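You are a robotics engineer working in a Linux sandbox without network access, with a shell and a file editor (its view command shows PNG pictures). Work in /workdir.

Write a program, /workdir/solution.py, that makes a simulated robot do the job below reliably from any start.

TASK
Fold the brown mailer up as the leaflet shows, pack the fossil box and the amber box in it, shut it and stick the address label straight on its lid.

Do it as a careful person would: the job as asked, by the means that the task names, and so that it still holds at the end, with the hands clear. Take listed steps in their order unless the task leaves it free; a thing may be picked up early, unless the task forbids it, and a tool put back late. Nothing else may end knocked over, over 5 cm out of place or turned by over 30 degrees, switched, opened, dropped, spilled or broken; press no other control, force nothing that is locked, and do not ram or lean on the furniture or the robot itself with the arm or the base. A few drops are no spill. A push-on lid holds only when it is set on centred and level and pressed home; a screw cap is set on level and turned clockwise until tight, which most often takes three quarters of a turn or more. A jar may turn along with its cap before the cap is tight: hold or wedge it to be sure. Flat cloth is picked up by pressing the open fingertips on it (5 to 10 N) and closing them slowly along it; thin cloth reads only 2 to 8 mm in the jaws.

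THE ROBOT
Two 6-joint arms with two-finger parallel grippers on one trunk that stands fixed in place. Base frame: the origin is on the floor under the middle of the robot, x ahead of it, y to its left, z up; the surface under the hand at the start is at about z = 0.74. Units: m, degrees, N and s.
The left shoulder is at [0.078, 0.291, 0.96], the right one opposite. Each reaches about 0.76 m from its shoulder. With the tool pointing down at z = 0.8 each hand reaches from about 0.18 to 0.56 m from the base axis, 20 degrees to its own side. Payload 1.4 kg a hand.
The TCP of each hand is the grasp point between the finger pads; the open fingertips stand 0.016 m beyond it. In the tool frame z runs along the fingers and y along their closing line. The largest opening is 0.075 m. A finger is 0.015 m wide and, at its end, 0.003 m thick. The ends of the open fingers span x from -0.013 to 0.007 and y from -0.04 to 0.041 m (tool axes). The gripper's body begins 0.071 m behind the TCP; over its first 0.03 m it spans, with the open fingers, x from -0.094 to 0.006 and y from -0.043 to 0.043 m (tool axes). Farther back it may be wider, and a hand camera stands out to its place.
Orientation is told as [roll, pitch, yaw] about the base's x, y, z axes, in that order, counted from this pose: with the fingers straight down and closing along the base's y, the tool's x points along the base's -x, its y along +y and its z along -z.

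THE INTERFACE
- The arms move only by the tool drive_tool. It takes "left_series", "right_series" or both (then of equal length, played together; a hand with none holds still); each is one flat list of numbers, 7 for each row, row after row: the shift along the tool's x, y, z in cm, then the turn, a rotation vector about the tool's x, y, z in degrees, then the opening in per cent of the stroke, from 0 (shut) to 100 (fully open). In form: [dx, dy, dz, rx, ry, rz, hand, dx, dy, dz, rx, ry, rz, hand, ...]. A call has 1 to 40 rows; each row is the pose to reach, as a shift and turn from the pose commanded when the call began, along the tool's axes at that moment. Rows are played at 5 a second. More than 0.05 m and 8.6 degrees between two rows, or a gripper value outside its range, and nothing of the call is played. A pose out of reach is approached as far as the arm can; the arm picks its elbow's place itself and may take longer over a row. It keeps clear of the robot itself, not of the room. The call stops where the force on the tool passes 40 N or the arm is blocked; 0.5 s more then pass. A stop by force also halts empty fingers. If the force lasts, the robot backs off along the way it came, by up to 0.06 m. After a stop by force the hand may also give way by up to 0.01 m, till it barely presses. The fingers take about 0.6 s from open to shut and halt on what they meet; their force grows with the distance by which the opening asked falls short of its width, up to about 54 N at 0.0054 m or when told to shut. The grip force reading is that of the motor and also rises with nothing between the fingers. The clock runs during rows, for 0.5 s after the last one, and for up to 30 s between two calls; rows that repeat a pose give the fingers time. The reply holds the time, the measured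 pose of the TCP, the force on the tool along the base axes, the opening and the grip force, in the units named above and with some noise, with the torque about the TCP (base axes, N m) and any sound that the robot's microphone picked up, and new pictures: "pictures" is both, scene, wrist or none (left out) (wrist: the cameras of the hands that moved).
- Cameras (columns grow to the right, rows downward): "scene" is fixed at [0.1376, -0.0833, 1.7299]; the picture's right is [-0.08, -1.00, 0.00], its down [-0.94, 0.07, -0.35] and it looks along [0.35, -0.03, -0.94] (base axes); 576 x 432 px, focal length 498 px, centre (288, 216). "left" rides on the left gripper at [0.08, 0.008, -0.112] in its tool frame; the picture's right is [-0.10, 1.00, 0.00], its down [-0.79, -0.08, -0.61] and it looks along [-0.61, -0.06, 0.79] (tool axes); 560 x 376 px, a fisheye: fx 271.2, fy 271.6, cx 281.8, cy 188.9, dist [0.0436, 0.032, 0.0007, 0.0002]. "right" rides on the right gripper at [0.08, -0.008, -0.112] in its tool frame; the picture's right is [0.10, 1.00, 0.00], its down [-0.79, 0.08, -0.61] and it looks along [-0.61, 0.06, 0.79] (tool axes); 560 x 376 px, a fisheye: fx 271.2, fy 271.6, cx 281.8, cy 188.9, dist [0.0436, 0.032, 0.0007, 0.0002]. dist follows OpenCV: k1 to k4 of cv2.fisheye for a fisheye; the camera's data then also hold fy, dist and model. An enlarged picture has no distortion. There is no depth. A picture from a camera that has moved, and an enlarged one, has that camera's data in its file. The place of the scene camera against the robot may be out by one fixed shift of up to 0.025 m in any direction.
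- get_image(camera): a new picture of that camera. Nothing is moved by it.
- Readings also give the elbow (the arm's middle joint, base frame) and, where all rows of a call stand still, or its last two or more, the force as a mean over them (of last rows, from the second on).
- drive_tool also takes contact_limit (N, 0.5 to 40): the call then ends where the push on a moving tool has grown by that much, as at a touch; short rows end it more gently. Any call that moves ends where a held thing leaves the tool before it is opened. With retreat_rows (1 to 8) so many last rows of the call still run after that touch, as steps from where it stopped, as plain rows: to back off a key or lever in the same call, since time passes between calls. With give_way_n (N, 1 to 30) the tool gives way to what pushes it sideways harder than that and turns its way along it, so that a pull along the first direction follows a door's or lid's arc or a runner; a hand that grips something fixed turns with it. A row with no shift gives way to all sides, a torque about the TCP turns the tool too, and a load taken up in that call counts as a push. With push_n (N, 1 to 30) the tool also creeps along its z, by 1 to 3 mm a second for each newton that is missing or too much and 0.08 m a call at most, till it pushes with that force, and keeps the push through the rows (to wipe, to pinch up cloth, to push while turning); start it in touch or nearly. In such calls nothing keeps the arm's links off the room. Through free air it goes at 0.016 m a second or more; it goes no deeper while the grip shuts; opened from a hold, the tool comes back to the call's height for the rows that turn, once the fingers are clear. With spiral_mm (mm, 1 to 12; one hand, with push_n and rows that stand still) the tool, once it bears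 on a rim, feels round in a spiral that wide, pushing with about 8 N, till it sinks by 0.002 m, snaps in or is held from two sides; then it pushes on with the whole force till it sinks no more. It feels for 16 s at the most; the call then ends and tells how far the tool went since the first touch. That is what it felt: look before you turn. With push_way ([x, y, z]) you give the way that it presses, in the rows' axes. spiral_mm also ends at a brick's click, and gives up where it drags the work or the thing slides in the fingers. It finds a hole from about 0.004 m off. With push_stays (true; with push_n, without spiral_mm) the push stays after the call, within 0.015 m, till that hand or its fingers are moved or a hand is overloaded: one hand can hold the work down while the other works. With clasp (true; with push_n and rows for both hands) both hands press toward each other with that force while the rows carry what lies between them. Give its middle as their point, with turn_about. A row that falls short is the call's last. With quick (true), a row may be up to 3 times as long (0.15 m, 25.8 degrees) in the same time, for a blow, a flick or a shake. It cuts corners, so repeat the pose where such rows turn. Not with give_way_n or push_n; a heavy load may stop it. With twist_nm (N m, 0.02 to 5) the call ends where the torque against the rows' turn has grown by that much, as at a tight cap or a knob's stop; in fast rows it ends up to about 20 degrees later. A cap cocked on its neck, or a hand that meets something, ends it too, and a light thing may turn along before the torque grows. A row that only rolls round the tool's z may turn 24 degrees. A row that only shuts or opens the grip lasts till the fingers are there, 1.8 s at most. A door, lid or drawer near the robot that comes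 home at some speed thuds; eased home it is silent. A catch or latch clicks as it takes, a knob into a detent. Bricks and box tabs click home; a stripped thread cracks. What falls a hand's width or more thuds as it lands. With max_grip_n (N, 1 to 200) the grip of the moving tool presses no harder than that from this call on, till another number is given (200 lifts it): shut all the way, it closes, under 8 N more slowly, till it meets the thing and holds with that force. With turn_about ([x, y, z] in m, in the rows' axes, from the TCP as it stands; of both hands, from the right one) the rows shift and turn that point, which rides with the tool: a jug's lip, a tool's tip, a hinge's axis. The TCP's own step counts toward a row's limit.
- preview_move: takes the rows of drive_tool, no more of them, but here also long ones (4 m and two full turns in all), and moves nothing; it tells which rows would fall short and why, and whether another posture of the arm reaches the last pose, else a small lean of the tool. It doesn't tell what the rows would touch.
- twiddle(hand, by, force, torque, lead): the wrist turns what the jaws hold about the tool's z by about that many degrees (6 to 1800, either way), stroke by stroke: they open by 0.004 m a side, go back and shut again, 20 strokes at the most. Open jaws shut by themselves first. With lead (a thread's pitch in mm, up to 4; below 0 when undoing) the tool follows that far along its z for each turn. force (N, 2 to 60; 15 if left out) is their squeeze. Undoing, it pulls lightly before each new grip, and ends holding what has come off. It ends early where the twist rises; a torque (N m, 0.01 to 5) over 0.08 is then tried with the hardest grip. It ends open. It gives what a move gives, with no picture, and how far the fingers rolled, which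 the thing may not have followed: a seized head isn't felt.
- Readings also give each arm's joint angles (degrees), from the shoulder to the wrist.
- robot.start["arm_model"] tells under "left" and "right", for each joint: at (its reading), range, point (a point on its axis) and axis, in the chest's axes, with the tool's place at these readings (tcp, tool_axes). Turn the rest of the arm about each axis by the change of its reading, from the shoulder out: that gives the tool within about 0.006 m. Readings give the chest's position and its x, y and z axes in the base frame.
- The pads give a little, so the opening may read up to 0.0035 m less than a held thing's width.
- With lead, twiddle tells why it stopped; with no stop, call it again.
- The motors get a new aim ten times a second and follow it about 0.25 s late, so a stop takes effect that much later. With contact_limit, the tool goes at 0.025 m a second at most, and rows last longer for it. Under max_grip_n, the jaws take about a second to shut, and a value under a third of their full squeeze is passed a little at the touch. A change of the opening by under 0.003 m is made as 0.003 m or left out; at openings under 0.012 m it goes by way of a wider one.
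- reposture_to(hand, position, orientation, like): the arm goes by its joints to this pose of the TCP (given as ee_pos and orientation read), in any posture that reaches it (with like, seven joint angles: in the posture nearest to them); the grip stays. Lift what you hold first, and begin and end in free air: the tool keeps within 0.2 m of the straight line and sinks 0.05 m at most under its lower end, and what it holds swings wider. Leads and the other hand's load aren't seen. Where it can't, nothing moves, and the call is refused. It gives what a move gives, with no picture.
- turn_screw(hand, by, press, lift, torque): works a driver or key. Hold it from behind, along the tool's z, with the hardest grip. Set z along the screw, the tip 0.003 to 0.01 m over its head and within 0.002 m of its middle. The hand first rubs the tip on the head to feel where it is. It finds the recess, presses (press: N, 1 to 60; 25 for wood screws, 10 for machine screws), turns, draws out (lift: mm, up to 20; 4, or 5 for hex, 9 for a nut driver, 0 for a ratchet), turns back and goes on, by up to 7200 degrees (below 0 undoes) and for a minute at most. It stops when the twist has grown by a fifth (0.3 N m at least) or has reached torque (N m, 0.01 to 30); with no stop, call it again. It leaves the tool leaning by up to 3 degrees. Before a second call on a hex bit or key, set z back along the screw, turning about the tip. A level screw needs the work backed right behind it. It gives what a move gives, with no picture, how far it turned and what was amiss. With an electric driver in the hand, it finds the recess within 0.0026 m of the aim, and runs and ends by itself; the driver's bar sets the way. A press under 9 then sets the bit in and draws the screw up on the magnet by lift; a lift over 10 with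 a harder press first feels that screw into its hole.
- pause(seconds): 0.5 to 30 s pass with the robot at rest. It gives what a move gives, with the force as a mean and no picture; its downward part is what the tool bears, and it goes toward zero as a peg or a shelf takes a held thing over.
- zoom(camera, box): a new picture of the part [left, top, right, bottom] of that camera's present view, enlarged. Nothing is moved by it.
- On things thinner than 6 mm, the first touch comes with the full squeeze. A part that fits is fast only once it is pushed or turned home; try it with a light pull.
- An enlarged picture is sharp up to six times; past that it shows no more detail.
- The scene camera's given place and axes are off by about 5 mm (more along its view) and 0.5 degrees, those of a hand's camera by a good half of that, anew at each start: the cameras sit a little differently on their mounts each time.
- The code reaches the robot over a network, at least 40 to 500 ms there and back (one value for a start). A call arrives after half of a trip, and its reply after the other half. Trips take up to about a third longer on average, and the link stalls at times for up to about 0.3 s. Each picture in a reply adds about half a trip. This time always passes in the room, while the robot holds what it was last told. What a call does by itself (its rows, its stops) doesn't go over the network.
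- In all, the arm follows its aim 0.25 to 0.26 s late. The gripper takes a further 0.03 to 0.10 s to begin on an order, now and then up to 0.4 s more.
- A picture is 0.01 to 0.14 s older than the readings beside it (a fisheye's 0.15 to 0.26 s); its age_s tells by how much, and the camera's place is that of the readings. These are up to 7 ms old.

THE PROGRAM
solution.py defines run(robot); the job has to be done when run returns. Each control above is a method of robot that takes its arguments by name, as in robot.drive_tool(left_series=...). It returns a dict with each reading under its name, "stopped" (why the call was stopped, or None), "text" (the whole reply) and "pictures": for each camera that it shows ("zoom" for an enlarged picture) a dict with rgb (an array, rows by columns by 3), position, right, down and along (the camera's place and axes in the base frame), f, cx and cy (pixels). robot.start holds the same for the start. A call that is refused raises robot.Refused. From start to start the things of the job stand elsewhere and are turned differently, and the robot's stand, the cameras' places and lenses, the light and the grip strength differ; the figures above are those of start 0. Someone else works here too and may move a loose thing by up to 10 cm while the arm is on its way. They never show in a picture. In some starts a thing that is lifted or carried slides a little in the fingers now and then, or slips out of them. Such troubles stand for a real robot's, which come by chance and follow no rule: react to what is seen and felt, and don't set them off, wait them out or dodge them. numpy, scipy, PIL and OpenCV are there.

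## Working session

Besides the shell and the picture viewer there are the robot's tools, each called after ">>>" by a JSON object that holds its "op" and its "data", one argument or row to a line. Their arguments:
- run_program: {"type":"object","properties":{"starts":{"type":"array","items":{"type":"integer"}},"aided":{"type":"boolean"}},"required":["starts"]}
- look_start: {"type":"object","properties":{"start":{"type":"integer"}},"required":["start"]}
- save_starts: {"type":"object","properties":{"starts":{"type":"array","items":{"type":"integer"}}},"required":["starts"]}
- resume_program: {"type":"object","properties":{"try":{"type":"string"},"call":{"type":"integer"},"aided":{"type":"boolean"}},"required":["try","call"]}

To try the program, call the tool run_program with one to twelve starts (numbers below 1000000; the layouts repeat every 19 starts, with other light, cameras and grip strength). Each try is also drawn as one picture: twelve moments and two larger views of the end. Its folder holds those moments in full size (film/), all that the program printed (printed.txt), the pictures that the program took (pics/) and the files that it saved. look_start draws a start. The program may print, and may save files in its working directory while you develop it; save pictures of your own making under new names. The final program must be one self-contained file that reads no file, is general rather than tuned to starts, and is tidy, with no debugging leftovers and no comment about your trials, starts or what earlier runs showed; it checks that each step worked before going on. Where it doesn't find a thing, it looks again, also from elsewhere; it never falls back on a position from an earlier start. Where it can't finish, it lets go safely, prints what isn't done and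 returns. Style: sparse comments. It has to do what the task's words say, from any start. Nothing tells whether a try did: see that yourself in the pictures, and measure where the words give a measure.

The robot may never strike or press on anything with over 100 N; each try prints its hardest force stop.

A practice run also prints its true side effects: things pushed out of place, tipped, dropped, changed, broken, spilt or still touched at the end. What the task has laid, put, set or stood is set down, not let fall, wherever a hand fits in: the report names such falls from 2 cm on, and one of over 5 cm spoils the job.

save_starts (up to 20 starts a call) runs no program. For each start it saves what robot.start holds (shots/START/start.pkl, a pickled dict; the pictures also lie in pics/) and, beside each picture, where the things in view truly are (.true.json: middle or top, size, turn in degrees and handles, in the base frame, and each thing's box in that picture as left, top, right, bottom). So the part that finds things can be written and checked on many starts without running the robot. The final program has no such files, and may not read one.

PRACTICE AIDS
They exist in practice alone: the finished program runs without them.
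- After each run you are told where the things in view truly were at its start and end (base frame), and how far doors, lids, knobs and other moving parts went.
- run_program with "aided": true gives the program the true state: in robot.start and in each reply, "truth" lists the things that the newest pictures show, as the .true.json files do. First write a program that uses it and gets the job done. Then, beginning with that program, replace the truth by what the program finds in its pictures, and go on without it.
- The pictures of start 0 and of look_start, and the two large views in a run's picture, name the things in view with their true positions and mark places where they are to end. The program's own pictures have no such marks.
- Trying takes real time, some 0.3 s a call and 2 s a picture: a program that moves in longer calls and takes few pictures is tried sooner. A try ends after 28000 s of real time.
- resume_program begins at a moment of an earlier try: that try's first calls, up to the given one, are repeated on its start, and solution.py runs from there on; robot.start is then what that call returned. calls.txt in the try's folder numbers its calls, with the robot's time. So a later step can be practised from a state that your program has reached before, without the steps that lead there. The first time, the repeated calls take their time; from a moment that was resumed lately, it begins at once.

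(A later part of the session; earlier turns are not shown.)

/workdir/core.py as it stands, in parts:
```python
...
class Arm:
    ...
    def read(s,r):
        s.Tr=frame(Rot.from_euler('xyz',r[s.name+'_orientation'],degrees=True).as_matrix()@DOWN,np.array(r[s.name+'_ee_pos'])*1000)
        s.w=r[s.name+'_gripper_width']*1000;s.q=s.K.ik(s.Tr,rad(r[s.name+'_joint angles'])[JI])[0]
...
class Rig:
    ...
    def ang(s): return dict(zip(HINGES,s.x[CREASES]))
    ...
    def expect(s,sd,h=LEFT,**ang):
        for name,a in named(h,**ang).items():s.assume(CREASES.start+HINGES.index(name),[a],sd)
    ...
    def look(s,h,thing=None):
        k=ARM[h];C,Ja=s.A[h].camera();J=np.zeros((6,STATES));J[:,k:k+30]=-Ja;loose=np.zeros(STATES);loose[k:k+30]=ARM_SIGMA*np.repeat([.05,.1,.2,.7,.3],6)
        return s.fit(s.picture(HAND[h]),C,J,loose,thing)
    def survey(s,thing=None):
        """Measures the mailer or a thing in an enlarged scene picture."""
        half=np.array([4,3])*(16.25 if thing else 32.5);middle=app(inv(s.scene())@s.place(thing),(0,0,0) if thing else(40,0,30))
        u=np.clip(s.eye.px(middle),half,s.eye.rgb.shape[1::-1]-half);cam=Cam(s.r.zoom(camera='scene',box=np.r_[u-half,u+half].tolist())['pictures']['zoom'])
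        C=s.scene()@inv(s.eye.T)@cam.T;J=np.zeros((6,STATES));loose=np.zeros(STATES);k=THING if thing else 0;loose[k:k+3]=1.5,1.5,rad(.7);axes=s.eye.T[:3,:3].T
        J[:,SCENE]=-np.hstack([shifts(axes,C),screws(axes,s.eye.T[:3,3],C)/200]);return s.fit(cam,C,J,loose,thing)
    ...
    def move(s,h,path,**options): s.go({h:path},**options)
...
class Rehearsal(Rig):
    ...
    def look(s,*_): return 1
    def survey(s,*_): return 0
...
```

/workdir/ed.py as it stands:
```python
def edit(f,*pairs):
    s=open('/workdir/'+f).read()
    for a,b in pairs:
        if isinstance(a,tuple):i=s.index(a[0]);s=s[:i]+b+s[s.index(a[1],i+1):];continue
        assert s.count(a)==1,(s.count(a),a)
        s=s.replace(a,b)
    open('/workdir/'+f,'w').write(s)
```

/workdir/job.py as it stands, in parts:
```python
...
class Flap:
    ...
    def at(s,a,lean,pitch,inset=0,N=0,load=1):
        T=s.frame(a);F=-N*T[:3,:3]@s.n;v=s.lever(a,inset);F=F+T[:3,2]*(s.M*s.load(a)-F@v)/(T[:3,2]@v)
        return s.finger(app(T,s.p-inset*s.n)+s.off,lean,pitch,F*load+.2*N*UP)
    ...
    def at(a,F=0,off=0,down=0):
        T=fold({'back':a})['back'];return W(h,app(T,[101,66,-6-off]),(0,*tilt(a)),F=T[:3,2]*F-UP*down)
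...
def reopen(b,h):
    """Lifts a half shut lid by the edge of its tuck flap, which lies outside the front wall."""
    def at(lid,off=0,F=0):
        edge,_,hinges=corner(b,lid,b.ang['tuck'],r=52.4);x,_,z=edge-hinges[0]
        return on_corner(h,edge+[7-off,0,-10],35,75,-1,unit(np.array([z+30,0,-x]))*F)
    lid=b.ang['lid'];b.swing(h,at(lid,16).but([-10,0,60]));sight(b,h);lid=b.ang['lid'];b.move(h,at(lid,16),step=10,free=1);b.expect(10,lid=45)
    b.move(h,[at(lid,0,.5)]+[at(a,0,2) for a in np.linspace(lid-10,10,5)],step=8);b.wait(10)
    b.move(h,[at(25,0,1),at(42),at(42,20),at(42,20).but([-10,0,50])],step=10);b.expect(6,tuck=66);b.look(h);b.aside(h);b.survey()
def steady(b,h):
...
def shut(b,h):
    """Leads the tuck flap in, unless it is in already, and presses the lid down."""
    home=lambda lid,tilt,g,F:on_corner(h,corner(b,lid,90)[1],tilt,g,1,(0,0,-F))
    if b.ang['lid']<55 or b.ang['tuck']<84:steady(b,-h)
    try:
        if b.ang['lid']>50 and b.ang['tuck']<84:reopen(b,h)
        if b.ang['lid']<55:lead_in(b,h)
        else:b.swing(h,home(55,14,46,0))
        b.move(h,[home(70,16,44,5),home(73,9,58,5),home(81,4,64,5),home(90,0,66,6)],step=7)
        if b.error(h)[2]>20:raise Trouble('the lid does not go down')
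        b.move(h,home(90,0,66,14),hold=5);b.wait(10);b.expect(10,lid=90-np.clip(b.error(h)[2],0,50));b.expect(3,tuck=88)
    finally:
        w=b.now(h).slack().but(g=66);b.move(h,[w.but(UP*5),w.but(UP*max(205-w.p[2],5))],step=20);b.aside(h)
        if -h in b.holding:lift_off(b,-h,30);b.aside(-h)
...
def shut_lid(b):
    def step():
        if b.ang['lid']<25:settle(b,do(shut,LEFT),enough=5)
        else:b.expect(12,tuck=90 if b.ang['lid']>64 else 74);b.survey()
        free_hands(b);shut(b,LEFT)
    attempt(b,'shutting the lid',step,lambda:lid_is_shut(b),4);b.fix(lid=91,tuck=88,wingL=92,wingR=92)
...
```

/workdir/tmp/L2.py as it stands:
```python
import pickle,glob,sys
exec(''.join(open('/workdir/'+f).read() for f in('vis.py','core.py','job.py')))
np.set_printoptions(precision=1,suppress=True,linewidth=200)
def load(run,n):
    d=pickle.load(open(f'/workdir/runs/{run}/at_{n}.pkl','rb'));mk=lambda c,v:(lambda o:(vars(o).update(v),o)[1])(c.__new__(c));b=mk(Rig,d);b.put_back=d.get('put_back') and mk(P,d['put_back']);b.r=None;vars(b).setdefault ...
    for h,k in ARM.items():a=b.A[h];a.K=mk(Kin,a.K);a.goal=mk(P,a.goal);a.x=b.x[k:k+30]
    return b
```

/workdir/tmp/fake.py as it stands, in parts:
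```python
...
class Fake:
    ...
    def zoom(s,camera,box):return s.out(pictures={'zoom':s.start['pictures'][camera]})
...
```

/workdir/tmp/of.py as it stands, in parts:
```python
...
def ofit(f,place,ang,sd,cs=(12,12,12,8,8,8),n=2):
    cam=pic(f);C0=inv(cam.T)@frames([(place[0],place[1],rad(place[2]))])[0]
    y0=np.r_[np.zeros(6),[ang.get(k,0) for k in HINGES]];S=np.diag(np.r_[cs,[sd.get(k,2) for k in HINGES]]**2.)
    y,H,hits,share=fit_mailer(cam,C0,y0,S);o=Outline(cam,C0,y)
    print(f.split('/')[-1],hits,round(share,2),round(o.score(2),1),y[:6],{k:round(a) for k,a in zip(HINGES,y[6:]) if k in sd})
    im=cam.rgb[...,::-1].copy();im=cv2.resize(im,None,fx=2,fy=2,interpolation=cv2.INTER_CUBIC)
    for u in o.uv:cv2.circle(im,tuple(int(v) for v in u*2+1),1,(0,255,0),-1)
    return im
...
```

```bash
cd /workdir; cat > tmp/of2.py <<'E'
exec(open('tmp/of.py').read().split("if __name__")[0])
A=dict(front=89.5,back=91,wingL=93,wingR=95,**{k+s:v for k,v in dict(outer=89.6,top=82,inner=98,earF=90,earB=90).items() for s in 'LR'});ims=[]
for f,pl in(('103_start1018/pics/503_zoom',(375,-10,28)),('103_start1018/pics/515_zoom',(370,-13,34)),('103_start1018/pics/539_zoom',(366,-17,42))):
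    for lid,tuck in((53,58),(62,76)):
        im=ofit('runs/'+f,pl,{**A,'lid':lid,'tuck':tuck},dict(lid=3.9,tuck=3.9),(14,14,10,3,3,12))
        if '503' in f:ims.append(im[330:710,350:810])
g=sorted(glob.glob('runs/104_start1002/pics/*zoom.png'));print([x[-12:-9] for x in g[-14:]])
cv2.imwrite('tmp/a.png',np.hstack(ims))
E
python3 tmp/of2.py; grep -E "^ +4[0-9]+ (lead_in|shut|reopen)<" runs/104_start1009/log.txt | sed -E 's/  +/ /g;s/\. / /g;s/\.\]/]/g;s/<[a-z_]+//' | cut -c1-135 | sed -n '6,10p'
```

```text
503_zoom 186 0.52 99.1 [-4.5 -1.7  0.4  1.   0.2 -3.4] {'lid': 55, 'tuck': 56}
503_zoom 158 0.44 86.1 [-2.2 -2.1 -1.1  0.9 -0.2 -3.3] {'lid': 62, 'tuck': 75}
515_zoom 188 0.52 100.4 [-2.2  0.8 -0.  -0.3 -0.9 -2. ] {'lid': 53, 'tuck': 56}
515_zoom 163 0.45 85.5 [-4.3  0.7 -0.4 -0.3 -0.2 -1.9] {'lid': 61, 'tuck': 75}
539_zoom 195 0.54 103.2 [-6.1  5.8 -4.6 -0.7  1.   1.2] {'lid': 53, 'tuck': 56}
539_zoom 174 0.45 86.9 [-6.5  6.2  0.6 -0.5  1.   1.3] {'lid': 63, 'tuck': 74}
['469', '474', '495', '497', '498', '500', '501', '515', '529', '531', '533', '543', '557', '559']
 478 shut l [ -3 25 187] err [-3.9 -2.4 1.6] F [ 0.8 0.2 -0.6] w 66.3 wingR=98 tuck=57 lid=23 wingL=93
 492 lead_in l [-20 25 200] err [-0.2 0.6 0.7] F [ 0 -0.2 -0.4] w 66.3 wingR=98 tuck=57 lid=19 wingL=93
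 494 lead_in l [-16 25 170] err [-1.8 0.5 1.3] F [ 0.3 -0.3 -0.7] w 66.3 tuck=58 wingR=98 lid=21 wingL=93
 495 lead_in l [-20 25 126] err [-6.3 0.4 -0 ] F [ 2.1 0.3 -2.5] w 55.4 wingR=98 tuck=105 lid=34 wingL=93
 496 lead_in l [ 2 25 122] err [-5.8 0.3 -5 ] F [ 0.7 1 -1.6] w 38.3 wingR=94 tuck=120 lid=38 wingL=93
```

View /workdir/tmp/a.png

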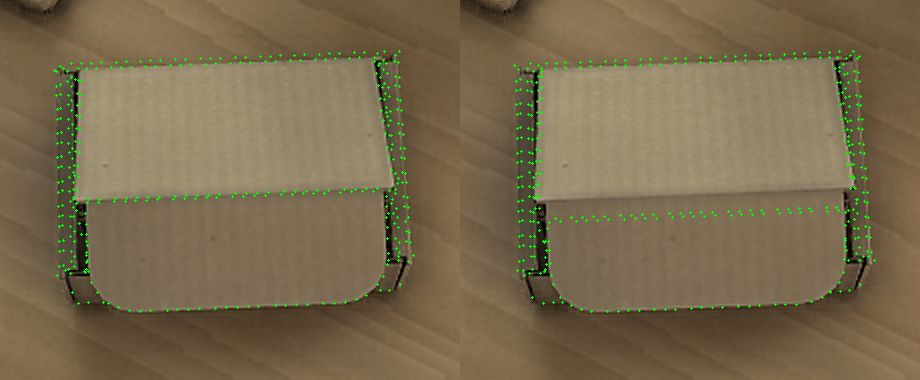

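```bash
cd /workdir; python3 - <<'E'
from ed import edit
edit('job.py',
("b.move(h,at(lid,16),step=10,free=1);b.expect(10,lid=45)","b.move(h,at(lid,16),step=10,free=1);b.expect(10,lid=25)"),
("b.expect(6,tuck=66);b.look(h)","b.expect(6,tuck=60);b.look(h)"),
("if b.ang['lid']>50 and b.ang['tuck']<84:reopen","if b.ang['lid']>40 and b.ang['tuck']<84:reopen"),
("        else:b.expect(12,tuck=90 if b.ang['lid']>64 else 74);b.survey()\n",
"        elif b.ang['lid']<68:b.expect(6,lid=min(b.ang['lid'],54),tuck=58);b.survey()\n        else:b.expect(12,tuck=90);b.survey()\n"))
E
cat tmp/chk.py; python3 tmp/chk.py 103
```

```text
# chk.py RUN: per try, the last hand picture with both boxes, and the last enlarged scene picture
import glob,sys,cv2,numpy as np
tiles=[]
for d in sorted(d for a in sys.argv[1:] for d in glob.glob(f'runs/{a}*')):
    best=None;top=0;L=sorted(glob.glob(d+'/pics/*_left.png')+glob.glob(d+'/pics/*_right.png'),key=lambda f:int(f.split('/')[-1].split('_')[0]))
    seen=[]
    for f in L[len(L)//2:]:
        im=cv2.imread(f);h=cv2.cvtColor(im,cv2.COLOR_BGR2HSV).astype(int);blue=(abs(h[...,0]-112)<12)&(h[...,1]>130)&(h[...,2]>25);orange=(abs(h[...,0]-10)<5)&(h[...,1]>205)&(h[...,2]>45)
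        orange&=cv2.dilate(blue.astype('u1'),np.ones((41,41)))>0;blue&=cv2.dilate(orange.astype('u1'),np.ones((41,41)))>0;seen.append((min(blue.sum(),orange.sum()),f,blue|orange))
    _,f,m=max(seen[-22:-7],key=lambda s:s[0]);im=cv2.imread(f);y,x=np.median(np.argwhere(m),0).astype(int);x=np.clip(x,130,430);y=np.clip(y,110,266)
    a=cv2.resize(im[y-110:y+110,x-130:x+130],(213,180));a=(255*(a/255)**.7).astype('u1')
    z=sorted(glob.glob(d+'/pics/*_zoom.png'),key=lambda f:int(f.split('/')[-1].split('_')[0]))[-1];z=cv2.imread(z);H,W=z.shape[:2];b=cv2.resize(z[H//6:H*5//6,W//5:W*4//5],(213,180),interpolation=cv2.INTER_AREA)
    t=np.hstack([a,b]);cv2.putText(t,d.split('start')[1]+' #'+f.split('/')[-1][:3],(3,14),0,.5,(0,255,255),1);tiles.append(t)
tiles+=[0*tiles[0]]*(-len(tiles)%3);cv2.imwrite('tmp/a.png',np.vstack([np.hstack(tiles[i:i+3]) for i in range(0,len(tiles),3)]))
numpy/_core/fromnumeric.py:3860: RuntimeWarning: Mean of empty slice.
  return _methods._mean(a, axis=axis, dtype=dtype,
numpy/_core/_methods.py:136: RuntimeWarning: invalid value encountered in divide
  ret = um.true_divide(
/workdir/tmp/chk.py:10: RuntimeWarning: invalid value encountered in cast
  _,f,m=max(seen[-22:-7],key=lambda s:s[0]);im=cv2.imread(f);y,x=np.median(np.argwhere(m),0).astype(int);x=np.clip(x,130,430);y=np.clip(y,110,266)
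```

View /workdir/tmp/a.png

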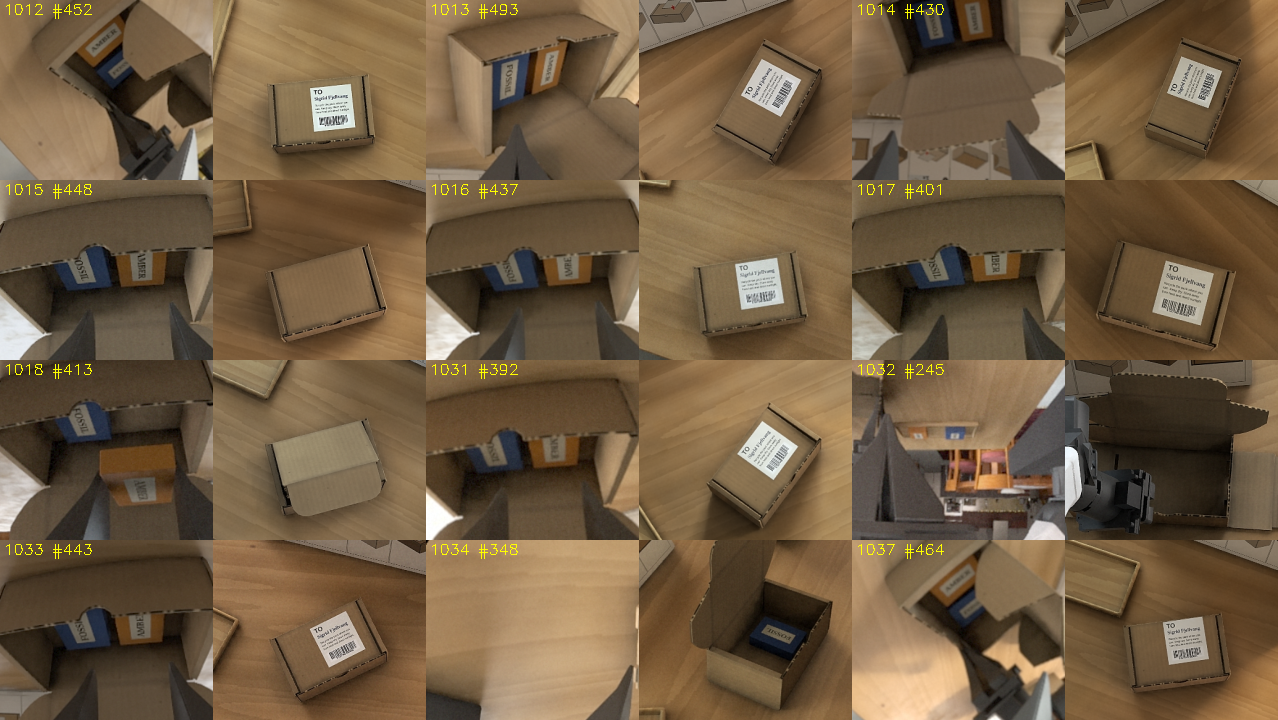

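```bash
cd /workdir && python3 fmt.py && cp final.py solution.py && wc solution.py && mkdir -p old/v105 && cp vis.py core.py job.py fmt.py final.py old/v105/ && python3 -c "import ast;ast.parse(open('solution.py').read())" && grep -n '#' solution.py | head -40
```

```text
lines 3059 long [] 
unknown set()
foreign keywords arms axis borderMode borderType box carrying cov default degrees earB earBL earBR earF holding indexing keepdims like max_grip_n mode order orientation position prepend rcond returnPoints return_index wing wingL wingR | short F R X Y p r
foreign attributes Refused add all any append argmax as_euler as_matrix as_rotvec astype copy count discard drive_tool findall from_euler from_matrix get get_image hand hinge items join max mean min moment panel pause pop random ravel reposture_to reshape rig round shape standard_normal start sum tolist transpose update values zoom
never read set()
  3059  14290 113338 solution.py
34:# Geometry
85:# The mailer's shape
227:# Measuring in pictures
644:# Finding things from afar
763:# The robot
1429:# Room to move
1588:# Looking and recovering
1749:# Moving the mailer
1863:# Folding the walls
2328:        # From above, a flat flap looks much like a slightly raised one.
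2500:# Packing
2619:            # The walls may hide it; it is only fetched again if it shows outside.
2627:# Shutting the lid
2808:# The label
2925:# The job
```

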